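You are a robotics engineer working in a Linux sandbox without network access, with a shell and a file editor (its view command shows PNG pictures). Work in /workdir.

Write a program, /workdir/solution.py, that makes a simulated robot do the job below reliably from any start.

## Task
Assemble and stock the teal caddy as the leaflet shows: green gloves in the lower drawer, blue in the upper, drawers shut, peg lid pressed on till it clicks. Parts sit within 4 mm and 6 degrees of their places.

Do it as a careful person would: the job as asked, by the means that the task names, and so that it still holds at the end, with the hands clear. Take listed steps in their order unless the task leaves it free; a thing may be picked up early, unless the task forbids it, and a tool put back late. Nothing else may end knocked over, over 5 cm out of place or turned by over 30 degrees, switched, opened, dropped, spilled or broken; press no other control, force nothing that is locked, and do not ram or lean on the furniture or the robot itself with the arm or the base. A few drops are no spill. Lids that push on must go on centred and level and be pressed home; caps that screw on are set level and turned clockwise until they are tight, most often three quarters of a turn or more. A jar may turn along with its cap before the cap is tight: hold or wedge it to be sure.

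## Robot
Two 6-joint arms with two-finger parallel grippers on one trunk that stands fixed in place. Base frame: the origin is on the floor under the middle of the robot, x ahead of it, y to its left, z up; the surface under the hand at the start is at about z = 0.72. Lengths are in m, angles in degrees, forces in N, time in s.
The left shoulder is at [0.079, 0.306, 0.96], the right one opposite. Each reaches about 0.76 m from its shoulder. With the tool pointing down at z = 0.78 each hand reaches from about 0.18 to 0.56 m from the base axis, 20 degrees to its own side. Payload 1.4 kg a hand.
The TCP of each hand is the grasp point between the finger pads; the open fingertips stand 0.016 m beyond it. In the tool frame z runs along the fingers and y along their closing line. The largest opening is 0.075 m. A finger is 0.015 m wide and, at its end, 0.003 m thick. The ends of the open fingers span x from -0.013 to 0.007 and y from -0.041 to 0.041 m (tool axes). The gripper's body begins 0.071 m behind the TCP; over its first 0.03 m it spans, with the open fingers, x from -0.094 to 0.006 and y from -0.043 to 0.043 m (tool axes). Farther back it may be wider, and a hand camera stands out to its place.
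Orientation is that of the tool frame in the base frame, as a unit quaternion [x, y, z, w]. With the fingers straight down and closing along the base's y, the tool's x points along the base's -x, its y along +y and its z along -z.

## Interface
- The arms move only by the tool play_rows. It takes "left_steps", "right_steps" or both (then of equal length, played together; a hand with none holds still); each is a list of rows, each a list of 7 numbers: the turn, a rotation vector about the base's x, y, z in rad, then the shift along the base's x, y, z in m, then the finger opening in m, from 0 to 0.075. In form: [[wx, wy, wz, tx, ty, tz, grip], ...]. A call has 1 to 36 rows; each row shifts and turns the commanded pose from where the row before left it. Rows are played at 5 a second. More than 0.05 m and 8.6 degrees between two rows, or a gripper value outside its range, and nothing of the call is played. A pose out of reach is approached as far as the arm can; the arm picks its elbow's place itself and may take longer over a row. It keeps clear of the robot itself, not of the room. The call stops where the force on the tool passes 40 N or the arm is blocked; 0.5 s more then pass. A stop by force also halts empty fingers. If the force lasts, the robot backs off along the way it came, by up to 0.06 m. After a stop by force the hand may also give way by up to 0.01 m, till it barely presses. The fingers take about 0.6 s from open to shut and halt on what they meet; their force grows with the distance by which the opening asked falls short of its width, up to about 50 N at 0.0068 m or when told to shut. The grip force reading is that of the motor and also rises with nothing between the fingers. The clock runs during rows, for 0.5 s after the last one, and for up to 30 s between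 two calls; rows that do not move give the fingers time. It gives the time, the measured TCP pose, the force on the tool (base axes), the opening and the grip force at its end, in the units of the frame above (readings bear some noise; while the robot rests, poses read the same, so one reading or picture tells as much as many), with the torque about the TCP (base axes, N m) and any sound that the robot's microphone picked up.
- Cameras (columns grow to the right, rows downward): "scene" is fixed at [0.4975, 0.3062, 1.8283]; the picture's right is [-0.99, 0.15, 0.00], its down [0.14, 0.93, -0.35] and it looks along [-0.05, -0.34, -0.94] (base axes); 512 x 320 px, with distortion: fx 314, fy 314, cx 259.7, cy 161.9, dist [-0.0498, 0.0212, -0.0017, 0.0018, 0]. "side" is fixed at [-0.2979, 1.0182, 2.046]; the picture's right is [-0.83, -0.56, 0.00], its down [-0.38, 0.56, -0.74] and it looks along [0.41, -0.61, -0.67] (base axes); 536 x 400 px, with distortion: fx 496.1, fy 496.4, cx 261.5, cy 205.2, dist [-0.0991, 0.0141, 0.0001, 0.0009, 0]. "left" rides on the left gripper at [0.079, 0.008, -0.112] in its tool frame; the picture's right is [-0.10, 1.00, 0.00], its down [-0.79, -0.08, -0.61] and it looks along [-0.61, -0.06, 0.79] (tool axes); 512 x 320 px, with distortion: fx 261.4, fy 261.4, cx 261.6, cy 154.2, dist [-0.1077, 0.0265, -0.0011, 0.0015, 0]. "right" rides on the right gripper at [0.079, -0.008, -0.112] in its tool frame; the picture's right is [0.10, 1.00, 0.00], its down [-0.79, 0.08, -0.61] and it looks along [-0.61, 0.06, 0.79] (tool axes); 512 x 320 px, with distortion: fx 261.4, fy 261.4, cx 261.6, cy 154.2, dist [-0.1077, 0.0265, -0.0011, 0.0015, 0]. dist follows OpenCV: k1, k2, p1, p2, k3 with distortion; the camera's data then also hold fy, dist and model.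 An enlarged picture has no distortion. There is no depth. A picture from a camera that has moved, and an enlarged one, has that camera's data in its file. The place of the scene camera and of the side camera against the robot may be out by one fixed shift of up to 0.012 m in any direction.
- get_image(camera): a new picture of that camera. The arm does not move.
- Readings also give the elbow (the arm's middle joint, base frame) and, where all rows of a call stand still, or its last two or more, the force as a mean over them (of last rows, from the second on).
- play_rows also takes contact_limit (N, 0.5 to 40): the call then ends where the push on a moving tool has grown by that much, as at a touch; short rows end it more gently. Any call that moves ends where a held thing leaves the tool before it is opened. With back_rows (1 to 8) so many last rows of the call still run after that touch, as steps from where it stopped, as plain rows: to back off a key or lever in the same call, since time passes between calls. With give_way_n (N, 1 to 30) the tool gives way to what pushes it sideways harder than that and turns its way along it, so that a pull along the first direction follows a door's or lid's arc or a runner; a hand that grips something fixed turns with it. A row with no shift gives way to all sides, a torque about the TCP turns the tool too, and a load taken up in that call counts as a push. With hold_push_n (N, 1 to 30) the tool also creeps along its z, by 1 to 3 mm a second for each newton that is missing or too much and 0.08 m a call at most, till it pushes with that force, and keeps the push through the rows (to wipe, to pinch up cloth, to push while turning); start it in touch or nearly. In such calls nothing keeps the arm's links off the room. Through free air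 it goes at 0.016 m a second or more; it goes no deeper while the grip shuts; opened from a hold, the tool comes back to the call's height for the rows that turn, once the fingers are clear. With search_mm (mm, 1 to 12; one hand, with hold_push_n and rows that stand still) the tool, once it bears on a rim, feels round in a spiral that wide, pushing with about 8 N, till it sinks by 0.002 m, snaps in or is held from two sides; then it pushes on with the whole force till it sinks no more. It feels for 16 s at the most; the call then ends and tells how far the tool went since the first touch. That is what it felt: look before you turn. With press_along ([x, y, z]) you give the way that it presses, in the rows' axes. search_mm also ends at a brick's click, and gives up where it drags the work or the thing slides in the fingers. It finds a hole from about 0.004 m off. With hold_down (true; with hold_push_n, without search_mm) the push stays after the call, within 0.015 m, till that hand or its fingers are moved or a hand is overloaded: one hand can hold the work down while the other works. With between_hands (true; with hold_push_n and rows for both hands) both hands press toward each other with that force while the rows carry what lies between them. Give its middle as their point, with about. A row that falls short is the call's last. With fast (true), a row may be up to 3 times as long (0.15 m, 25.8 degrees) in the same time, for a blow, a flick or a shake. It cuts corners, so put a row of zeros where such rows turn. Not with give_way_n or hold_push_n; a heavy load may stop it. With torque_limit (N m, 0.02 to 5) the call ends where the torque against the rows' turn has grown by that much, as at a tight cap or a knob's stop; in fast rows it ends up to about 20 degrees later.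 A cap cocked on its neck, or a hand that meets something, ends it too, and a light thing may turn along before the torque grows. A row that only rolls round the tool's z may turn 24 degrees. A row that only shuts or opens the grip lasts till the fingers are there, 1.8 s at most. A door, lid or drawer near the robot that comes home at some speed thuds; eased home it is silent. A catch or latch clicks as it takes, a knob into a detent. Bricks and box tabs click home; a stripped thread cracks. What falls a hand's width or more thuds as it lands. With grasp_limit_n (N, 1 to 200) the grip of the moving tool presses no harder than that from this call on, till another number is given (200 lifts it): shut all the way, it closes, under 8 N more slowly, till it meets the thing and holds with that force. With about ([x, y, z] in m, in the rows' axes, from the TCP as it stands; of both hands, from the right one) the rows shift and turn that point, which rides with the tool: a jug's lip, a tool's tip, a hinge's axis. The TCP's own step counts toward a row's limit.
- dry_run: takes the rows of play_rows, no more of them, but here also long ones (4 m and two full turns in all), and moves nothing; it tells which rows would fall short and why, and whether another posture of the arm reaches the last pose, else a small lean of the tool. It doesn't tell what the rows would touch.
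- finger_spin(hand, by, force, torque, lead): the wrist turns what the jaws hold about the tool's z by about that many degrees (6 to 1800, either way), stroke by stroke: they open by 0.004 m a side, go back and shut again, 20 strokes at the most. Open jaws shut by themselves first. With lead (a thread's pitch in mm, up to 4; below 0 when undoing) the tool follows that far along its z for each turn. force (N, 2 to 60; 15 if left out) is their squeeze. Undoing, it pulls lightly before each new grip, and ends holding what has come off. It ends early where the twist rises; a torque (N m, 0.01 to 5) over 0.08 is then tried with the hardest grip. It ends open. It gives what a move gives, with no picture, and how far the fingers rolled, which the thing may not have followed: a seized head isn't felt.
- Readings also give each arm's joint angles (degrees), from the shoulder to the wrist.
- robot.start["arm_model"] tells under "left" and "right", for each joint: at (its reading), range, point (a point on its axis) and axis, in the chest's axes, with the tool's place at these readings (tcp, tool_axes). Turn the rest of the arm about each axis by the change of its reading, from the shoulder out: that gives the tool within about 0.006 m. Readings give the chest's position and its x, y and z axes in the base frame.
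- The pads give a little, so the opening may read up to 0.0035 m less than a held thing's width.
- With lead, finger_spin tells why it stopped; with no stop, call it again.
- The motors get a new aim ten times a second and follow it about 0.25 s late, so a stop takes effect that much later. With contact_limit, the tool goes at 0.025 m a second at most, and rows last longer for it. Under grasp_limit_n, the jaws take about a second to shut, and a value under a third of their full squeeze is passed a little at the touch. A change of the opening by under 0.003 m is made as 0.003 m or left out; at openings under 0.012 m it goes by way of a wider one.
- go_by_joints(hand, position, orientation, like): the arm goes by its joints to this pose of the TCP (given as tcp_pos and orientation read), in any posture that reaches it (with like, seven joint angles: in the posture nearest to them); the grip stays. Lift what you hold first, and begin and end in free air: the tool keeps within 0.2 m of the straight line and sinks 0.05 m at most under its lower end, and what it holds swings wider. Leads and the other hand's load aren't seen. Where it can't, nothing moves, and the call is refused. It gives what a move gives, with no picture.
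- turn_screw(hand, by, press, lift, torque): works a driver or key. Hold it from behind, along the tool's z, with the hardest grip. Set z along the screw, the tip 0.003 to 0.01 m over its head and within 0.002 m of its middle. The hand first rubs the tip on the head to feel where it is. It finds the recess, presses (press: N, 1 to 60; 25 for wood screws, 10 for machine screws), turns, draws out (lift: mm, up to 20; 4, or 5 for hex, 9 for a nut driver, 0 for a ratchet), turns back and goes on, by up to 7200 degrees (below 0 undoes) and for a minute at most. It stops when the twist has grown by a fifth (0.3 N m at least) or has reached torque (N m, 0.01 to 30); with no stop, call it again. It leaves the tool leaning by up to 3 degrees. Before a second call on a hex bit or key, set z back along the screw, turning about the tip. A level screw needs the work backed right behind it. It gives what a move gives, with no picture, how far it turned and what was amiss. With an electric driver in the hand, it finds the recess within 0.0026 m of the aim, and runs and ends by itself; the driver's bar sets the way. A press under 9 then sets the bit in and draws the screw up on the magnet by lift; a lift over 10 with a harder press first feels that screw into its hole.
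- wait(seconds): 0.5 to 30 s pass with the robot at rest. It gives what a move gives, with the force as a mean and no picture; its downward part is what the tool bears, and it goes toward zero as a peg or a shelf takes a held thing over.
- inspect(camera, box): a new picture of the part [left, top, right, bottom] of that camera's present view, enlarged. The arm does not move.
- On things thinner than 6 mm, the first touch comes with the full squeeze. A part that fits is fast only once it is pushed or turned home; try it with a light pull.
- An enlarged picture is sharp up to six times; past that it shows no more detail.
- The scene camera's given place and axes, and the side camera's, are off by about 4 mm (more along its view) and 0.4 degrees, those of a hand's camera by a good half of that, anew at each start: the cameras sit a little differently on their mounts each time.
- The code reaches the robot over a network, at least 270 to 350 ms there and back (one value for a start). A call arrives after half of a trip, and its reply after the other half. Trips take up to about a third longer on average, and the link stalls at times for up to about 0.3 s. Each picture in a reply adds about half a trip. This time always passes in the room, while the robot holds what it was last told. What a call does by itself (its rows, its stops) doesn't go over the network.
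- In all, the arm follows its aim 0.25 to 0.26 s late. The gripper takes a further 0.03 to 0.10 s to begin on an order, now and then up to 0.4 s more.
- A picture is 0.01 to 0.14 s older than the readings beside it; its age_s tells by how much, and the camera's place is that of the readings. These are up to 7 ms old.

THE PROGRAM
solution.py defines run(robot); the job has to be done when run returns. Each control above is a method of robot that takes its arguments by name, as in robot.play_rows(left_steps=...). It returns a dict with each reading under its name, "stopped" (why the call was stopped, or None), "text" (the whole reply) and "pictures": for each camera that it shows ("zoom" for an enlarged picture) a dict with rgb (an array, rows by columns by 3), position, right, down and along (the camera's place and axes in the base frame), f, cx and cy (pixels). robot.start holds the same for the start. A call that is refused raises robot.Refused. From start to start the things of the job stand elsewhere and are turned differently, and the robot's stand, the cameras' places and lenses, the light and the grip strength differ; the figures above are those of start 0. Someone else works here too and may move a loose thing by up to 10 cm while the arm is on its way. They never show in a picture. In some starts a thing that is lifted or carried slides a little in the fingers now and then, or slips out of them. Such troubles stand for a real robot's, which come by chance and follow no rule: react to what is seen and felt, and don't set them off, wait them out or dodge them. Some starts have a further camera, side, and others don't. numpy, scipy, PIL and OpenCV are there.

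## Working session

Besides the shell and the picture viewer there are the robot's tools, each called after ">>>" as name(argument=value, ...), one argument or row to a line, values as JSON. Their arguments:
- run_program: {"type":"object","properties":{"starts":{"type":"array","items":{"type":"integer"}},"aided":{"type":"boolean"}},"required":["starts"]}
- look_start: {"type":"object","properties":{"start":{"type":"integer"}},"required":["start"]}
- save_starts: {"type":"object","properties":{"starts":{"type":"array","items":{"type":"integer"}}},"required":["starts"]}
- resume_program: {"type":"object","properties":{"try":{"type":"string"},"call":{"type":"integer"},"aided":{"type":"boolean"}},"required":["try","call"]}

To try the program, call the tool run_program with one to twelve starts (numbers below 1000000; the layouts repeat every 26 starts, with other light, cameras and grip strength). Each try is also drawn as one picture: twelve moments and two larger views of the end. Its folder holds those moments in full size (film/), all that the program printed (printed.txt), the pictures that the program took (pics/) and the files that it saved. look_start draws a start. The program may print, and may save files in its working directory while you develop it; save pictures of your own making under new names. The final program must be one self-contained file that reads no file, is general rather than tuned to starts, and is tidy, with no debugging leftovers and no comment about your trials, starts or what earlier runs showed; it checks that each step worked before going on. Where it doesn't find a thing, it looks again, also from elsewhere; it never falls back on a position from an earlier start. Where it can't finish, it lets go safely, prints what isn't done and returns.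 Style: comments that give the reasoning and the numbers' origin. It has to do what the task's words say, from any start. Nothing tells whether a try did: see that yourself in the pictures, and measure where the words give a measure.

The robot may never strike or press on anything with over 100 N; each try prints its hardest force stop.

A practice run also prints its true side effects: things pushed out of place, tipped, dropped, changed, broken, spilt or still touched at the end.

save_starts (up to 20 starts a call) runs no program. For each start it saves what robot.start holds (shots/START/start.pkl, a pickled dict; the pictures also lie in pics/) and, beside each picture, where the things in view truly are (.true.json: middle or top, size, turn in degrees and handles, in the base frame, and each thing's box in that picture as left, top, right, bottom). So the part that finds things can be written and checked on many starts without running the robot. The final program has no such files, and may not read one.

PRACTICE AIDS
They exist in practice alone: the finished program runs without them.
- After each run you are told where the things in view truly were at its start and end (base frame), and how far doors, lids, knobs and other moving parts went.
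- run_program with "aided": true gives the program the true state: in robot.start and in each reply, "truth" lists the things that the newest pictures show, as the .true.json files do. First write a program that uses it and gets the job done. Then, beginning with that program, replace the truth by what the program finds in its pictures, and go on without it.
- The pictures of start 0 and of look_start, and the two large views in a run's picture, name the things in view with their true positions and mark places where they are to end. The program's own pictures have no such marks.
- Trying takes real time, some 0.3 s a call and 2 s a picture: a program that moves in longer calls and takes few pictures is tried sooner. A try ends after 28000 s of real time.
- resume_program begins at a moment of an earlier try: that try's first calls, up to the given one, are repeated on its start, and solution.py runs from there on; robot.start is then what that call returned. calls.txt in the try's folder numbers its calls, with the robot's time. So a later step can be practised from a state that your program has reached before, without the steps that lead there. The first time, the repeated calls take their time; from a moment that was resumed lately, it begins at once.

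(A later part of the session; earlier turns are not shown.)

```bash
cd /workdir; cat src/arm.py src/plan.py
```

```text
# ---------------------------------------------------------------- an arm

class Joints(Node):
    """The arm from its foot to its tool. Its errors: each joint's zero, and how far each yields under its load."""

    def __init__(self, chain, foot):
        super().__init__(np.eye(4), foot)
        self.chain, self.home, self.error = chain, foot.local.copy(), np.zeros(12)
        self.read(chain.at)

    def load(self, q):
        """Gravity's torque on the joints (N m) for rough link masses; only its pattern over postures matters."""
        T, P, A = self.chain.links(q)
        places = np.array([P[1], (P[1] + P[2]) / 2, (P[2] + P[3]) / 2, P[3], P[5], apply(T, [-0.04, 0, -0.11])])
        weights = np.outer([0, 1.3, 1.0, 0.45, 0.35, 0.7], [0, 0, -9.81])
        return np.array([np.cross(places[i:] - P[i], weights[i:]).sum(0) @ A[i] for i in range(6)])

    def read(self, q):
        self.q, self.torque = q, self.load(q)
        self.restore(self.error)

    def state(self):
        return self.error

    def restore(self, state):
        self.error = state
        T, self.points, self.axes = self.chain.links(self.q + self.offsets(self.torque))
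        self.local = inv(self.home) @ T

    def offsets(self, torque):
        return self.error[:6] + self.error[6:] * torque

    def nudge(self, change):
        self.restore(self.error + change)

    def slopes(self):
        J = adjoint(self.parent.world() @ inv(self.home)) @ np.c_[np.cross(self.points, self.axes), self.axes].T
        return np.c_[J, J * self.torque]


def between(A, B, share):
    return pose(rot(share * rotvec(B[:3, :3] @ A[:3, :3].T)) @ A[:3, :3], A[:3, 3] + share * (B[:3, 3] - A[:3, 3]))


def line(A, B, pace):
    """Poses from A (left out) to B, at most pace mm apart; a degree counts as 4 mm, about the hand's length."""
    mm, degrees = apart(A, B)
    n = max(1, math.ceil(max(mm, 4 * degrees) / pace))
    return [between(A, B, (k + 1) / n) for k in range(n)]


class Arm:
    """Moves one hand to true poses, through what is believed about its errors."""

    # Half the dead zone that friction gives each joint, from the lag between command and reading.
    PLAY = np.radians([0.12, 0.22, 0.22, 0.2, 0.2, 0.12])
    # In free air a joint rests up to this far from its command; more than that means that the hand touches something.
    LAG = math.radians(1.5)
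    # What the joints' errors leave unexplained; it changes with the posture.
    DRIFT = spreads(1.0, 0.2)
    # The motors' torque for each radian that a joint is held back (N m), from force readings against a fixed thing.
    STIFFNESS = np.array([80, 80, 80, 10, 10, 10])
    # The force is reckoned from the motors' torque, which tells nothing along an arm that is nearly straight.
    STRAIGHTEST = math.radians(14)
    # Each joint's zero may be some degrees off, and its sag some tenths of a degree for each N m.
    DOUBT = np.radians([2.5] * 6 + [0.01, 0.1, 0.3, 0.5, 0.5, 0.01])
    OPEN = 0.075

    def __init__(self, robot, belief, hand):
        self.robot, self.belief, self.hand, self.side = robot, belief, hand, 1 if hand == 'left' else -1
        start = robot.start
        self.chain = Chain(start['arm_model'][hand], pose(np.array(start['chest axes']).T, start['chest position']))
        self.mount = inv(self.chain.tool) @ camera_pose(start['pictures'][hand])
        self.foot = belief.add(Node(pose(None, self.chain.point[0])), spreads(5, 0.4))
        self.joints = belief.add(Joints(self.chain, self.foot), self.DOUBT)
        self.tool = belief.add(Node(np.eye(4), self.joints, hand_shape(self.OPEN), 0.0007), self.DRIFT)
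        self.camera = belief.add(Node(self.mount, self.tool), spreads(2.5, 0.25))
        self.view = Picture(start['pictures'][hand], self.camera)
        self.back = wrist_shape(1000 * self.mount[1, 3])
        self.command, self.aim = self.chain.tool, self.chain.at
        self.way, self.bias = np.zeros(6), np.zeros(6)
        self.opening = self.grip = self.OPEN
        self.source = self.width = None
        self.parked, self.adrift, self.heard = False, False, ''
        self.skins = {}

    @property
    def held(self):
        return next((node for node in self.belief.nodes if node.parent is self.tool and node is not self.camera), None)

    def skin(self, opening):
        """Points all over the hand at this opening."""
        key = round(opening, 3)
        if key not in self.skins:
            self.skins[key] = np.vstack([skin(hand_shape(key)[1:] + self.back[1:], 0.005),
                                         skin(hand_shape(key)[:1] + self.back[:1], 0.012)])
        return self.skins[key]

    def bones(self, T):
        """Points along the arm and the hand's camera with the tool at T."""
        P = self.chain.links(self.chain.inverse(T)[0][0])[1]
        joints = np.vstack([P[[1, 2, 3, 5]], apply(T, [(-0.04, 0, -0.09), (0, 0, -0.02), self.mount[:3, 3]])])
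        return np.vstack([np.linspace(a, b, 6) for a, b in zip(joints, joints[1:])])

    def note(self, T):
        """Takes in a reading of the tool's pose."""
        q = self.chain.inverse(T)[0][0]
        moved = np.linalg.norm(q - self.joints.q)
        self.joints.read(q)
        if moved > 0.003:
            kept, slot = math.exp(-moved / 0.6), self.tool.slot
            self.tool.local = between(np.eye(4), self.tool.local, kept)
            self.belief.P[slot] *= kept
            self.belief.P[:, slot] *= kept
            self.belief.loosen(self.tool, np.hypot(self.DRIFT * math.sqrt(1 - kept ** 2), spreads(0.25, 0.04)))

    def picture(self, points=None):
        """The camera's whole view, or the part round these points enlarged."""
        if points is None:
            data = self.robot.get_image(camera=self.hand)['pictures'][self.hand]
        else:
            data = self.robot.inspect(camera=self.hand, box=self.view.box_round(points))['pictures']['zoom']
        self.note(camera_pose(data) @ inv(self.mount))
        return Picture(data, self.camera)

    def solve(self, poses, exact=True):
        """The joint readings at which the tool truly has these poses, and how much farther the elbow could stretch there."""
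        least = self.STRAIGHTEST + max(self.joints.offsets(self.joints.torque)[2], 0)
        q, bend = self.chain.inverse(self.joints.home @ inv(self.foot.local) @ np.array(poses) @ inv(self.tool.local), least)
        torques = np.array([self.joints.load(each) for each in q]) if exact else self.joints.torque
        return q - self.joints.offsets(torques), bend - least

    def ease(self, poses):
        """0 where a pose is barely reached, 1 where elbow, joint ranges and trunk leave plenty of room."""
        q, spare = self.solve(poses, False)
        margin = np.minimum(q - self.chain.range[:, 0], self.chain.range[:, 1] - q).min(1)
        # The robot keeps the hand's camera clear of its shoulders and the beam under them; these limits are dry_run's.
        x, _, z = self.chain.carry(q, self.mount[:3, 3]).T
        ahead = x - np.interp(z, (0.9, 0.95, 1.0, 1.05), (0.197, 0.16, 0.16, 0.05))
        return np.min([np.degrees(spare) / 28, (np.degrees(margin) - 2) / 12, ahead / 0.015], 0, initial=1)

    def follow(self, angles, learn=LAG):
        """Plays rows that lead the joints through these readings, and learns up to so much of the lag that is left."""
        rows = []
        for q in np.clip(angles, *(self.chain.range + (0.015, -0.015)).T):
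            self.way = np.clip(self.way + 2 * (q - self.aim) / self.PLAY, -1, 1)
            self.aim = q
            goal = self.chain.forward(q + self.bias + self.PLAY * self.way)
            for T in line(self.command, goal, 34):
                rows.append([*rotvec(T[:3, :3] @ self.command[:3, :3].T), *(T[:3, 3] - self.command[:3, 3]), self.grip])
                self.command = T
        for first in range(0, len(rows), 36):
            amiss = self.play(rows[first:first + 36])
            if amiss:
                return amiss
        if learn:
            if self.adrift:
                self.command, self.adrift = self.chain.forward(self.joints.q + self.PLAY * self.way), False
            else:
                self.bias = np.clip(self.bias + 0.8 * np.clip(self.aim - self.joints.q, -0.02, 0.02), -learn, learn)
            self.aim = self.joints.q
        return None

    def take(self, reply):
        """Takes in a reply's readings, and gives the pose among them."""
        reading = pose(Rotation.from_quat(reply[self.hand + '_orientation']).as_matrix(), reply[self.hand + '_tcp_pos'])
        self.note(reading)
        self.heard += reply.get('heard') or ''
        self.opening = reply[self.hand + '_opening']
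        self.tool.solids = hand_shape(self.opening)
        tell(self, reply)  #dev
        return reading

    def play(self, rows, **options):
        """Tells why the rows were stopped or fell short, if they did."""
        try:
            reply = self.robot.play_rows(**{self.hand + '_steps': np.array(rows, float).tolist()}, **options)
            amiss = reply['stopped'] or next((reply[key] for key in reply if 'out of reach' in key), None)
            self.take(reply)
        except self.robot.Refused as refusal:
            amiss = str(refusal)
        if amiss:
            # The robot goes on from a pose that it measured under load. Only the next move in free air shows which.
            self.command, self.adrift = self.take(self.robot.wait(seconds=1)), True
            self.aim, self.way, self.bias = self.joints.q, np.zeros(6), np.zeros(6)
        return amiss

    def move(self, *goals, pace=10, learn=LAG):
        """Straight from goal to goal, pace mm a row."""
        poses, self.parked = [self.tool.world()], False
        for goal in goals:
            poses += line(poses[-1], goal, pace)
        return self.follow(self.solve(poses[1:])[0], learn)

    def settle(self, goal, within, tries=3, learn=LAG):
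        """Moves till the tool is within so many mm of the goal, as far as friction lets it."""
        for _ in range(tries):
            mm, degrees = apart(self.tool.world(), goal)
            if max(mm, 2 * degrees) < within or self.move(goal, pace=4, learn=learn):
                break

    def haul(self, goal):
        """Moves a load that drags. The lag that it causes is learnt, and forgotten at the end to leave no strain."""
        bias = self.bias
        self.settle(goal, 2.0, 4, 4 * self.LAG)
        self.bias = bias
        self.follow([self.joints.q], 0)

    def press(self, force):
        """Pushes on what the tool touches with this force (N, base axes), and eases off again.

        The wrist is eight times softer than the elbow, so a straight command would push sideways as well.
        """
        q = self.joints.q
        T, points, axes = self.chain.links(q)
        lag = np.cross(axes, T[:3, 3] - points) @ force / self.STIFFNESS
        self.follow([q + share * lag for share in np.sin(np.linspace(0, math.pi, 21)[1:]) ** 2], 0)

    def set_grip(self, opening, **options):
        self.grip = float(np.clip(opening, 0, self.OPEN))
        self.play([[0] * 6 + [self.grip]] * 2, **options)

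    def is_holding(self):
        """The pads give, so the opening reads up to 3.5 mm less than a held part is wide."""
        return max(self.width - 0.0045, 0.001) < self.opening < self.width + 0.003

    def release(self):
        """Openings under 12 mm are only reached by way of a wider one."""
        self.set_grip(max(self.width + 0.007, 0.013))


# ---------------------------------------------------------------- room for the hand, and choice of grasp

class Relief:
    """The height of everything on the tray in 1 mm cells, also grown by several gaps.

    A pose that clears it can be reached and left straight from above.
    """

    GAPS = (0, 2, 4, 7, 14)

    def __init__(self, things, tray):
        self.origin, self.shape = tray.world()[:2, 3] - (0.45, 0.65), (900, 1300)
        self.height = np.full(self.shape, TRAY_Z, np.float32)
        for T, solids in [(tray.world(), SHAPES['beyond'])] + [(t.world(), t.solids) for t in things]:
            for s in solids:
                self.add(T, s)
        self.grown = {}

    def add(self, T, solid):
        V = apply(T, solid.corners)
        cells = np.clip(np.round((V[:, :2] - self.origin) * 1000), 0, np.array(self.shape) - 1).astype(np.int32)
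        low = cells.min(0)
        mask = np.zeros(cells.max(0) - low + 1, np.uint8)
        cv2.fillConvexPoly(mask, cv2.convexHull(np.ascontiguousarray((cells - low)[:, ::-1])), 1)
        ij = np.argwhere(mask) + low
        N = solid.normals @ T[:3, :3].T
        offsets, up = solid.offsets + N @ T[:3, 3], N[:, 2] > 0.3
        z = ((offsets[up] - (ij / 1000 + self.origin) @ N[up, :2].T) / N[up, 2]).min(1, initial=V[:, 2].max())
        self.height[tuple(ij.T)] = np.maximum(self.height[tuple(ij.T)], z)

    def rise(self, poses, points, gap):
        """How far each pose of these points has to rise to keep this gap (mm); below 0 where it has more."""
        if gap not in self.grown:
            disc = cv2.getStructuringElement(cv2.MORPH_ELLIPSE, (2 * gap + 1,) * 2)
            self.grown[gap] = cv2.dilate(self.height, disc) + np.float32(gap / 1000)
        poses, points, rises = np.array(poses, np.float32), points.astype(np.float32), [np.zeros(0)]
        for first in range(0, len(poses), 100):
            T = poses[first:first + 100]
            X = T[:, :3, :3] @ points.T + T[:, :3, 3:]
            i, j = (np.clip(((X[:, k] - np.float32(self.origin[k])) * 1000 + 0.5).astype(np.int32), 0, self.shape[k] - 1)
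                    for k in (0, 1))
            rises.append((self.grown[gap][i, j] - X[:, 2]).max(1))
        return np.concatenate(rises)

    def room(self, poses, points):
        """A mark for the gap that each pose keeps: below 0 where it collides, 1 from 7 mm on."""
        marks, left = np.full(len(poses), -1.0), np.arange(len(poses))
        for gap, mark in zip(self.GAPS, (0.1, 0.55, 0.9, 1.0)):
            left = left[self.rise(poses[left], points, gap) < 0]
            marks[left] = mark
        return marks


def pinches(width, azimuths, tilts, places, cost=lambda *place: 0.0):
    """Grasps of an upright part: the tool's pose in the part's frame, the width (m) and a cost.

    The places are the TCP's (forward, up) in mm. A steep tool sees more, so lean costs a little.
    """
    return [(turn(z=azimuth) @ shift(x, 0, z) @ aim(0, tilt), width / 1000, tilt / 400 + cost(x, z))
            for x, z in places for azimuth in azimuths for tilt in tilts]


def wall_pinches(width, walls, places, height, cost=0.0):
    """Grasps of the walls that run along x at these y."""
    return [(shift(0, y, 0) @ G, *rest) for y in walls
            for G, *rest in pinches(width, [0], TILTS, [(x, height) for x in places], lambda x, z: cost + abs(x) / 300)]


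ALL_ROUND, EITHER_END, TILTS = range(0, 360, 10), (0, 180), range(10, 61, 5)
GRASPS = dict(
    long=pinches(4, [0], TILTS, [(x, 55) for x in range(-55, 1, 5)], lambda x, z: abs(x) / 500),
    short=pinches(4, [0], TILTS, [(x, 42) for x in range(-25, 6, 10)], lambda x, z: abs(x + 5) / 300),
    drawer=pinches(9.4, [0], TILTS, itertools.product((-90, -92, -94, -96), (26, 29, 32)), lambda x, z: (z - x) / 100)
    + wall_pinches(2.5, (-46, 46), (-50, -20, 10, 40), 36, 1.5),
    green=pinches(55, EITHER_END, TILTS, itertools.product(range(-45, 46, 10), (18, 22)), lambda x, z: (z + abs(x + 45)) / 500),
    lid=pinches(22, ALL_ROUND, TILTS, [(0, 33)]),
    tape=pinches(49, ALL_ROUND, TILTS, [(0, 19)]),
    red=pinches(56, EITHER_END, TILTS, itertools.product((-11, -3, 8), (68, 74)), lambda x, z: z / 200 + abs(x + 3) / 50)
    + pinches(36, (90, 270), TILTS, [(-15, 72), (0, 72), (15, 72)], lambda x, z: 0.6),
    pink=pinches(22, ALL_ROUND, TILTS, [(0, 106)]),
    brown=pinches(19, ALL_ROUND, TILTS, [(0, 74)]),
    yellow=pinches(39, ALL_ROUND, TILTS, [(0, 74)]),
    purple=pinches(34, ALL_ROUND, TILTS, [(0, 68)]),
    caddy=wall_pinches(3, [26.5], range(-60, 1, 15), 96))
GRASPS['blue'] = GRASPS['green']


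def openings(width):
    """The fingers come down with 9 mm to spare on either side, or with 4 mm where a neighbour stands close."""
    return min(width + 0.018, Arm.OPEN), width + 0.008


NO_PLAN = -9.0


def worth(*marks):
    """The worst mark decides; the others break ties."""
    return np.min(marks, 0) + 0.1 * np.sum(marks, 0)


class Choice:
    """The grasps by which one arm can pick a part up where it is now, or the one by which it holds it."""

    def __init__(self, arm, part, relief):
        self.arm = arm
        if part is arm.held:
            self.grasps, self.widths, self.costs, self.eases, self.rooms = inv(part.local)[None], [arm.width], [0], [1], [1]
            return
        G, widths, costs = (np.array(column) for column in zip(*GRASPS[part.kind]))
        picks = part.world() @ G
        marks = np.minimum(arm.ease(picks), arm.ease(shift(0, 0, 60) @ picks))
        rooms = np.full(len(G), -1.0)
        for width in set(widths):
            for opening, most in zip(openings(width), (1, 0.3)):
                i = np.flatnonzero((marks > 0) & (widths == width) & (rooms < 0.3))
                rooms[i] = np.maximum(rooms[i], np.minimum(relief.room(picks[i], arm.skin(opening)), most))
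        good = rooms > 0
        self.grasps, self.widths, self.costs = G[good], widths[good], costs[good] - costs.min()
        self.eases, self.rooms = marks[good], rooms[good]

    def placings(self, ways):
        """For each way (poses that the part goes through) and each grasp: the tool's poses, and the ease of the worst."""
        tools = np.array(ways)[:, None] @ self.grasps[None, :, None]
        return tools, self.arm.ease(tools).reshape(tools.shape[:3]).min(2)

    def best(self, ways, costs, relief):
        """The best pair of way and grasp, as (worth, way's index, grasp, width)."""
        best = (NO_PLAN, None, None, None)
        if not len(self.grasps) or not len(ways):
            return best
        tools, eases = self.placings(ways)
        costs = np.add.outer(costs, self.costs)
        hoped = worth(*np.broadcast_arrays(eases, self.eases, self.rooms, 1.0)) - costs
        for k in np.argsort(-hoped, None)[:3000]:
            i, j = np.unravel_index(k, hoped.shape)
            if hoped[i, j] <= best[0]:
                break
            room = relief.room(tools[i, j], self.arm.skin(self.widths[j] + 0.005)).min()
            value = worth(eases[i, j], self.eases[j], self.rooms[j], room) - costs[i, j]
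            if min(room, eases[i, j]) > 0 and value > best[0]:
                best = (value, i, self.grasps[j], self.widths[j])
        return best
```

```bash
cd /workdir; cat src/belief.py src/shapes.py
```

```text
# ---------------------------------------------------------------- what is believed about places

def spreads(mm, degrees):
    """Standard deviations of a twist, from those along and about the three axes."""
    return np.r_[np.broadcast_to(mm, 3) / 1000.0, np.radians(np.broadcast_to(degrees, 3))]


class Node:
    """A frame that hangs on a parent frame, or on the base. Its error is a twist in its own axes."""

    def __init__(self, local, parent=None, solids=(), blur=0.0005):
        self.local, self.parent, self.solids, self.blur = local, parent, list(solids), blur
        self.slot = None

    def world(self):
        return self.local if self.parent is None else self.parent.world() @ self.local

    def corners(self):
        return np.vstack([s.corners for s in self.solids])

    def state(self):
        return self.local, self.parent

    def restore(self, state):
        self.local, self.parent = state

    def nudge(self, change):
        self.local = nudged(self.local, change)

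    def slopes(self):
        return adjoint(self.world())


class Belief:
    """The nodes with the joint covariance of their errors: an iterated Kalman filter whose measurements are edges."""

    def __init__(self):
        self.nodes, self.P, self.bar = [], np.zeros((0, 0)), BAR

    def add(self, node, spread):
        node.slot = slice(len(self.P), len(self.P) + len(spread))
        self.nodes.append(node)
        self.P = np.pad(self.P, (0, len(spread)))
        self.loosen(node, spread)
        return node

    def loosen(self, node, spread, frame=None):
        """Adds doubt about a node, along its own axes or those of a frame given in them."""
        root = np.diag(spread) if frame is None else adjoint(frame) * spread
        self.P[node.slot, node.slot] += root @ root.T

    def put(self, node, local, parent, spread, frame=None):
        """Sets a node's place anew, whatever was believed of it before."""
        node.local, node.parent = local, parent
        self.P[node.slot], self.P[:, node.slot] = 0, 0
        self.loosen(node, spread, frame)

    def slopes(self, node):
        """The twist of the node about the base's origin for each error in the belief."""
        A = np.zeros((6, len(self.P)))
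        while node is not None:
            A[:, node.slot] = node.slopes()
            node = node.parent
        return A

    def rehang(self, node, parent):
        """Gives a node another parent and leaves it where it is."""
        T = node.world()
        F = np.eye(len(self.P))
        F[node.slot] = adjoint(inv(T)) @ (self.slopes(node) - self.slopes(parent))
        node.local, node.parent = (T if parent is None else inv(parent.world()) @ T), parent
        self.P = F @ self.P @ F.T

    def nudge(self, change):
        for node in self.nodes:
            if np.abs(change[node.slot]).max() > 1e-6:
                node.nudge(change[node.slot])

    def save(self):
        return [node.state() for node in self.nodes], self.P.copy()

    def restore(self, saved):
        for node, state in zip(self.nodes, saved[0]):
            node.restore(state)
        self.P = saved[1].copy()

    def outlines(self, pictures, things, scene):
        return [o for o in (Outline(p, t, scene) for p in pictures for t in things if p.shows(t)) if len(o.points) >= 4]

    def relative(self, outline):
        return self.slopes(outline.thing) - self.slopes(outline.picture.node)

    def doubts(self, outlines):
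        """The belief's six main errors for these outlines, one spread each, and how many pixels each moves them."""
        root = np.linalg.cholesky(self.P)
        J = np.vstack([o.slopes() @ self.relative(o) for o in outlines]) @ root
        squares, ways = np.linalg.eigh(J.T @ J)
        # An edge shows only the part of a shift that runs across it: half of it, in the mean of squares.
        return ways.T[:-7:-1] @ root.T, np.sqrt(2 * np.abs(squares[:-7:-1]) / len(J)) + 1e-3

    def guesses(self, outlines, ways, sizes):
        """Draws many mixes of these errors, and gives a few different ones with which the outlines lie best on edges."""
        rng = np.random.default_rng(0)
        twists = {o: ways @ self.relative(o).T for o in outlines}
        probes = [(o, i) for o in outlines for i in np.flatnonzero(o.clear)]
        probes = [probes[k] for k in rng.permutation(len(probes))[:160]]
        mixes = 1.4 * rng.normal(size=(8000, len(sizes)))
        for slack in 3, 2, 1:
            score = -0.4 * (mixes ** 2).sum(1)
            for k, (o, i) in enumerate(probes):
                X = apply(o.thing.world(), o.points[i])
                uv = o.picture.project(X + mixes @ (twists[o][:, :3] + np.cross(twists[o][:, 3:], X)))
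                score += o.picture.edge_marks(uv, o.step[i], o.normal[i], slack)
                if k in (39, 79, len(probes) - 1):
                    kept = np.argsort(-score)[:len(score) // 3]
                    mixes, score = mixes[kept], score[kept]
            peaks = []
            while len(mixes) and len(peaks) < 4 * slack:
                peaks.append(mixes[0])
                mixes = mixes[np.linalg.norm((mixes - mixes[0]) * sizes, axis=1) > 5]
            mixes = np.repeat(peaks, 200, 0) + rng.normal(size=(200 * len(peaks), len(sizes))) * np.minimum(slack / sizes, 0.7)
        return np.array(peaks) @ ways

    def fit(self, pictures, things, scene, reaches, start=None):
        """Moves the nodes till the things' edges lie on those in the pictures; tells each thing's hits."""
        prior = np.linalg.inv(self.P)
        total = np.zeros(len(prior)) if start is None else start.copy()
        self.nudge(total)
        for reach in reaches:
            outlines = self.outlines(pictures, things, scene)
            links = [self.relative(o) for o in outlines]
            for o in outlines:
                o.measure(reach)
            for spread in reach * np.array([0.8, 0.55, 0.4, 0.35]):
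                H, b = prior.copy(), -prior @ total
                for o, A in zip(outlines, links):
                    gap, weight = o.match(spread)
                    J = o.slopes()
                    weighed = J.T * weight / (max(1.2, spread) ** 2 + o.shared)
                    H += A.T @ (weighed @ J) @ A
                    b += A.T @ (weighed @ gap)
                change = np.linalg.solve(H, b)
                self.nudge(change)
                total += change
        self.P = np.linalg.inv(H)
        self.P = (self.P + self.P.T) / 2
        return {t: np.concatenate([[]] + [o.hits() for o in outlines if o.thing is t]) for t in things}

    def register(self, pictures, things, scene):
        """Fits things as widely as the doubt about them calls for. A poor fit leaves the belief as it was."""
        outlines = self.outlines(pictures, things, scene)
        if not outlines:
            return {}
        things = list(dict.fromkeys(o.thing for o in outlines))
        ways, sizes = self.doubts(outlines)
        saved = self.save()
        best = self.fit(pictures, things, scene, [r for r in (10, 5) if r < 4 * np.linalg.norm(sizes)] + [3]), self.save()
        # From more than a few pixels off a fit may settle on the wrong edges.
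        if sizes[0] > 3 and support(*best[0].values()) < 0.75:
            self.restore(saved)
            for start in self.guesses(outlines, ways, sizes):
                hits = self.fit(pictures, things, scene, (6, 4, 3), start)
                if support(*hits.values()) > support(*best[0].values()) + 0.02:
                    best = hits, self.save()
                self.restore(saved)
        self.restore(best[1] if support(*best[0].values()) > self.bar else saved)
        return best[0]

    def reconsider(self, hits, doubts, pictures, things, scene):
        """Where things that show fit poorly, tries again with these further doubts, and keeps a clear gain."""
        before = np.concatenate([[]] + [hits.get(t, []) for t in things])
        if len(before) >= TELLING and support(before) < FAIR:
            saved = self.save()
            for doubt in doubts:
                self.loosen(*doubt)
            again = self.register(pictures, things, scene)
            note('  reconsider', getattr(things[0], 'kind', '') if len(things) == 1 else 'arms', support(before), support(*again.values()))  #dev
            if support(*again.values()) > max(support(before) + 0.12, SURE):
                hits.update(again)
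            else:
                self.restore(saved)


# Right fits find 0.6 to 0.9 of their edge points, wrong ones mostly under 0.4.
BAR, SEEN, FAIR, SURE = 0.4, 0.45, 0.52, 0.58
# With fewer edge points than this in view, a thing counts as hidden.
TELLING = 20


def support(*hits):
    """The share of expected edge points that were found; a handful of points proves little."""
    return float(sum(np.sum(h) for h in hits) / (sum(len(h) for h in hits) + 4))


def candidates(picture, thing, scene, places, stances):
    """Tries a thing at all these places (4 mm apart) in all these stances; gives the likeliest poses, best first."""
    camera = inv(picture.node.world())
    places = places[picture.inside(picture.project(places), 0)]
    if not len(places):
        return []
    middle = places[np.linalg.norm(places - places.mean(0), axis=1).argmin()]
    slack = int(np.clip(round(0.001 * picture.f[0] / apply(camera, middle)[2]), 1, 3))
    found = []
    for stance in stances:
        model = Node(pose(None, middle) @ stance, None, thing.solids)
        o = Outline(picture, model, [Node(t.local, model, t.solids) if t.parent is thing else t for t in scene], 4.0)
        probes = np.random.default_rng(0).permutation(np.flatnonzero(o.clear))[:60]
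        if len(probes) < 8:
            continue
        left, score = apply(camera, places), np.zeros(len(places))
        for k, i in enumerate(probes):
            uv = picture.lens(left + camera[:3, :3] @ apply(stance, o.points[i]))
            score += picture.edge_marks(uv, o.step[i], o.normal[i], slack)
            if k in (7, 19):
                best = np.argsort(-score)[:max(len(score) // 6, 50)]
                left, score = left[best], score[best]
        found += [(score[i] / len(probes), pose(None, apply(inv(camera), left[i])) @ stance)
                  for i in np.argsort(-score)[:12]]
    chosen = []
    for score, T in sorted(found, key=lambda pair: -pair[0]):
        if score > 0.3 and all(apart(T, other)[0] > 25 or apart(T, other)[1] > 25 for other in chosen):
            chosen.append(T)
            if len(chosen) == 5:
                break
    return chosen


class Sighting:
    """A drawing of a thing and what is in it near pose T, slid over an enlarged picture to where it fits best.

    From afar the white parts' edges run together; whole drawings still tell lid, drawer and divider apart.
    """

    def __init__(self, picture, thing, T, scene):
        self.picture, self.thing = picture, thing
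        models = [Node(T, None, thing.solids)] + [Node(T @ t.local, None, t.solids) for t in scene if t.parent is thing]
        eye, corners = picture.node.world()[:3, 3], apply(T, thing.corners())
        uv = picture.project(corners)
        low, size = uv.min(0).astype(int) - 8, np.ptp(uv, axis=0).astype(int) + 16
        rays = picture.rays(low + np.dstack(np.meshgrid(*map(np.arange, size))).reshape(-1, 2))
        depth, colour, normal, which = cast(eye, rays, models + [t for t in scene if thing not in (t, t.parent)])
        # Floors next to a wall lie in its soft shadow.
        colour[eye[2] + depth * rays[:, 2] < TRAY_Z + 0.009] *= 0.66
        self.mask = cv2.dilate(((0 <= which) & (which < len(models))).astype(np.uint8).reshape(size[::-1]), np.ones((7, 7)))
        self.drawing = detail(cv2.GaussianBlur(shade(colour, normal).reshape(*size[::-1], 3), (0, 0), 1.1)) * self.mask[..., None]
        middle = low + (size - 1) / 2
        fits = cv2.matchTemplate(self.window(middle, 12), self.drawing, cv2.TM_CCORR)
        self.middle = middle + cv2.minMaxLoc(fits)[3] - 12
        a, b = (ray * (corners[:, 2].max() - eye[2]) / ray[2] for ray in picture.rays(np.array([middle, self.middle])))
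        self.pose = pose(None, b - a) @ T
        self.weigh()

    def window(self, middle, margin):
        size = tuple(n + 2 * margin for n in self.mask.shape[::-1])
        cut = lambda image: cv2.getRectSubPix(np.ascontiguousarray(image), size, tuple(middle))
        return np.dstack([cut(self.picture.detail[..., k]) for k in range(3)])

    def weigh(self):
        """How much of the picture's detail the drawing explains, and how alike the two are (1 at the most)."""
        a, b = self.drawing.ravel(), (self.window(self.middle, 0) * self.mask[..., None]).ravel()
        self.strength, self.likeness = a @ b / math.sqrt(a @ a + 1e-6), 2 * (a @ b) / (a @ a + b @ b + 1e-6)
        return self.strength

    def claim(self):
        """What belongs to a known thing is no evidence for another."""
        corner = self.middle - (np.array(self.mask.shape[::-1]) - 1) / 2
        free = 1 - cv2.warpAffine(self.mask, np.c_[np.eye(2), corner], tuple(self.picture.size.tolist()))
        self.picture.detail *= free[..., None]
        self.picture.unclaimed *= free


# ---------------------------------------------------------------- shapes

# The parts tray's floor: the table top at 0.72 and 4 mm of tray.
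TRAY_Z = 0.724
# Colours as they show from above in neutral light, in which the tray is GREY.
GREY, TABLE, WHITE, TEAL = (112, 114, 118), (62, 62, 66), (205, 205, 205), (42, 135, 135)
BLACK, DARK = (48, 48, 48), (70, 72, 75)
# A drawer's floor gets less light than its rim.
SHELTERED = (135, 135, 135)


class Solid:
    """A convex piece of a thing: the hull of points given in mm. One that isn't sharp hides things but has no edges to fit."""

    def __init__(self, points, colour, sharp=True):
        hull = ConvexHull(np.asarray(points, float) / 1000)
        self.corners, self.triangles = hull.points[hull.vertices], hull.points[hull.simplices]
        self.colour, self.sharp = np.asarray(colour, float), sharp
        middle = self.corners.mean(0)
        self.ball = np.r_[middle, np.linalg.norm(self.corners - middle, axis=1).max()]
        planes, face = np.unique(hull.equations.round(7) + 0.0, axis=0, return_inverse=True)
        self.normals, self.offsets, face = planes[:, :3], -planes[:, 3], face.ravel()
        i, k = np.nonzero(face[:, None] < face[hull.neighbors])
        self.edges = np.stack([self.triangles[i, k - 1], self.triangles[i, k - 2]], 1)
        self.edge_faces = np.c_[face[i], face[hull.neighbors[i, k]]]
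        a, b = self.normals[self.edge_faces.T]
        # Facets of a round wall meet at 30 degrees or less: those edges show only as outline.
        self.crease = (a * b).sum(1) < 0.8


def box(x, y, z, colour, sharp=True):
    return Solid(list(itertools.product(x, y, z)), colour, sharp)


def rounded(x, y, z, radius):
    """Points on a box whose edges are rounded."""
    a, b = np.radians(np.meshgrid((0, 30, 60, 90), (0, 30, 60, 90))).reshape(2, -1)
    corner = radius * (1 - np.c_[np.cos(a) * np.cos(b), np.sin(a) * np.cos(b), np.sin(b)])
    return np.vstack([np.array(at) + corner * inward for at, inward in
                      zip(itertools.product(x, y, z), itertools.product((1, -1), repeat=3))])


def lathe(*steps):
    """A round thing from (height, radius, colour of the stretch above)."""
    a = np.arange(24) * math.pi / 12
    # 1.005: a 24-sided ring is on average that much narrower than the circle through its corners.
    ring = lambda z, r: np.c_[1.005 * r * np.cos(a), 1.005 * r * np.sin(a), np.full(24, z)]
    return [Solid(np.vstack([ring(*low[:2]), ring(*high[:2])]), low[2]) for low, high in zip(steps, steps[1:]) if high[0] > low[0]]


def rim(x, y, z, thick, colour):
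    inner = (y[0] + thick, y[1] - thick)
    return [box(x, (y[0], inner[0]), z, colour), box(x, (inner[1], y[1]), z, colour),
            box((x[0], x[0] + thick), inner, z, colour), box((x[1] - thick, x[1]), inner, z, colour)]


def caddy_shape():
    """The caddy about the middle of its foot: its front is toward -x, the drawer tower toward +y."""
    side = [(-75, 3), (75, 3), (75, 61.6), (10.5, 61.6), (-75, 39.3)]
    solids = [Solid([(x, y, z) for x, z in side for y in (-130, -127)], TEAL)]
    blocks = [((-75, 75), (-130, 130), (0, 3)),
              ((-75, 75), (127, 130), (3, 104.5)), ((-75, 75), (25, 28), (3, 104.5)), ((72, 75), (28, 127), (3, 104.5)),
              ((72, 75), (-127, 25), (3, 61.6)), ((-75, -72), (-127, 25), (3, 39.3)),
              ((-75, 72), (28, 35.4), (49.5, 52.7)), ((-75, 72), (119.6, 127), (49.5, 52.7))]
    for a, b in (-5.3, -2.5), (2.5, 5.3):
        blocks += [((a, b), (-127, -123.4), (3, 48.6)), ((a, b), (21.4, 25), (3, 48.6))]
        for y in -25, -77:
            blocks += [((-29.8, -8.3), (y + a, y + b), (3, 11.5)), ((-72, -68.4), (y + a, y + b), (3, 31))]
        blocks += [((8.3, 29.8), (a - 51, b - 51), (3, 11.5)), ((68.4, 72), (a - 51, b - 51), (3, 37))]
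    return solids + [box(*block, TEAL) for block in blocks]


def divider_shape(length, height):
    return [box((-length / 2, length / 2), (-2, 2), (0, height), WHITE)]


def holder_shape(length):
    return [box((-length / 2, length / 2), y, (0, 13.4), DARK) for y in ((-6.4, -2.5), (2.5, 6.4))]


def trimmed(boxes, radius):
    """Boxes that together make up a larger one, with the edges of that one rounded."""
    spans = [1000 * np.array([s.corners.min(0), s.corners.max(0)]) for s in boxes]
    points = rounded(*zip(np.min(spans, (0, 1)), np.max(spans, (0, 1))), radius)
    return [Solid(np.clip(points, *span), s.colour) for s, span in zip(boxes, spans)]


def drawer_shape():
    """A drawer about the middle of its box's foot, the handle toward -x."""
    return (trimmed(rim((-72.8, 72.8), (-47.3, 47.3), (0, 44), 2.5, WHITE), 1.8) + [box((-70.3, 70.3), (-44.8, 44.8), (0, 3), SHELTERED)]
            + trimmed([box((-92.8, -71), (-5, 5), (12, 33.5), WHITE)], 1.5))


def lid_shape():
    x, y = (-75, 75), (-52.5, 52.5)
    return (trimmed([box(x, y, (5, 7.6), WHITE)] + rim(x, y, (7.6, 17.2), 2.8, WHITE), 2)
            + [box((-71.5, 71.5), (-49, 49), (0, 5), WHITE)] + lathe((7.6, 11, WHITE), (41.3, 11, WHITE), (45.3, 7, WHITE)))


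def glove_shape(glove, band):
    stretches = ((-55, -23.5), glove), ((-23.5, 23.5), band), ((23.5, 55), glove)
    return trimmed([box(x, (-28.3, 28.3), (0, 21.4), colour) for x, colour in stretches], 7)


def tray_shape():
    x, y = (-190, 190), (-390, 390)
    return [box(x, y, (-4, 0), GREY)] + rim(x, y, (0, 14), 3, GREY)


def tape_shape():
    """A ring of 24 wedges round a white core."""
    def wedges(inner, outer, colour):
        for a in np.arange(24) * math.pi / 12:
            ring = [(r * math.cos(b), r * math.sin(b)) for r, b in
                    ((inner, a), (outer, a), (outer, a + math.pi / 12), (inner, a + math.pi / 12))]
            yield Solid([(x, y, z) for x, y in ring for z in (0, 25)], colour)
    return [*wedges(14.5, 24.5, (205, 160, 110)), *wedges(12.7, 14.5, WHITE)]


PINK, BROWN, YELLOW, PURPLE = (200, 115, 155), (115, 60, 25), (215, 190, 35), (95, 50, 160)
PALE, CREAM = (200, 185, 195), (190, 185, 165)
SHAPES = dict(
    # What stands behind the tray, the leaflet among it, begins 25 mm from its rim and is kept clear of as a wall.
    beyond=[box((215, 300), (-600, 600), (0, 400), TABLE)],
    tray=tray_shape(), caddy=caddy_shape(), drawer=drawer_shape(), lid=lid_shape(), tape=tape_shape(),
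    long=divider_shape(151, 58), short=divider_shape(69, 46),
    long_holder=holder_shape(79), short_holder=holder_shape(40),
    green=glove_shape((155, 205, 165), (35, 125, 55)), blue=glove_shape((135, 170, 215), (20, 55, 160)),
    red=[box((-18, 18), (-28, 28), (0, 80), (190, 32, 30))],
    pink=lathe((0, 19, PINK), (12, 19, PALE), (69, 19, PINK), (78, 19, PINK), (93, 11, WHITE), (112, 11, WHITE)),
    brown=lathe((0, 14.3, BROWN), (9, 14.3, CREAM), (44, 14.3, BROWN), (51, 14.3, BROWN), (60, 9.6, BLACK), (78, 9.6, BLACK)),
    yellow=lathe((0, 19.1, YELLOW), (69, 19.1, YELLOW), (69, 19.5, YELLOW), (80, 19.5, YELLOW)),
    purple=lathe((0, 17.5, WHITE), (13, 17.5, PURPLE), (62, 17.5, WHITE), (75, 17.5, WHITE), (75, 15.6, PURPLE), (75.2, 15.6, PURPLE)))


def hand_shape(opening):
    """The fingers at this opening (m) and the gripper's body, in the tool's frame."""
    # Each ring: z, its span in x, and how far its inner and outer face lie outside the opening.
    rings = [(13.5, -5.6, 4.9, 0.1, 3.3), (-1, -18.7, 4.3, 0, 5.2), (-26, -40.9, 5.7, 1.5, 12.2),
             (-54, -85, 5.3, 5, 24.6), (-64.5, -85, 5.3, 5, 24.6)]
    solids = [box((-92, 6), (-48, 48), (-88, -67), BLACK, False)]
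    for side in -1, 1:
        y = lambda outside: side * (500 * opening + outside)
        corners = [[(a, y(i), z), (b, y(i), z), (b, y(o), z), (a, y(o), z)] for z, a, b, i, o in rings]
        solids += [Solid(low + high, BLACK) for low, high in zip(corners, corners[1:])]
    return solids


def wrist_shape(camera_y):
    """What lies behind the gripper's body: the motors, and the camera on its stalk."""
    return [box((-80, -8), (-36, 36), (-250, -88), BLACK), box((-8, 70), (-10, 10), (-140, -110), BLACK),
            box((64, 99), (camera_y - 14, camera_y + 14), (-135, -99), BLACK)]


def skin(solids, step):
    """Points about this far apart all over the solids."""
    points = []
    for a, b, c in np.vstack([s.triangles for s in solids]):
        n = int(np.linalg.norm([b - a, c - a, c - b], axis=1).max() / step) + 1
        i, j = np.tril_indices(n + 1)
        points.append(a + np.outer(i, b - a) / n + np.outer(j, c - b) / n)
    points = np.vstack(points)
    return points[np.unique(np.round(points / (0.6 * step)), axis=0, return_index=True)[1]]
```

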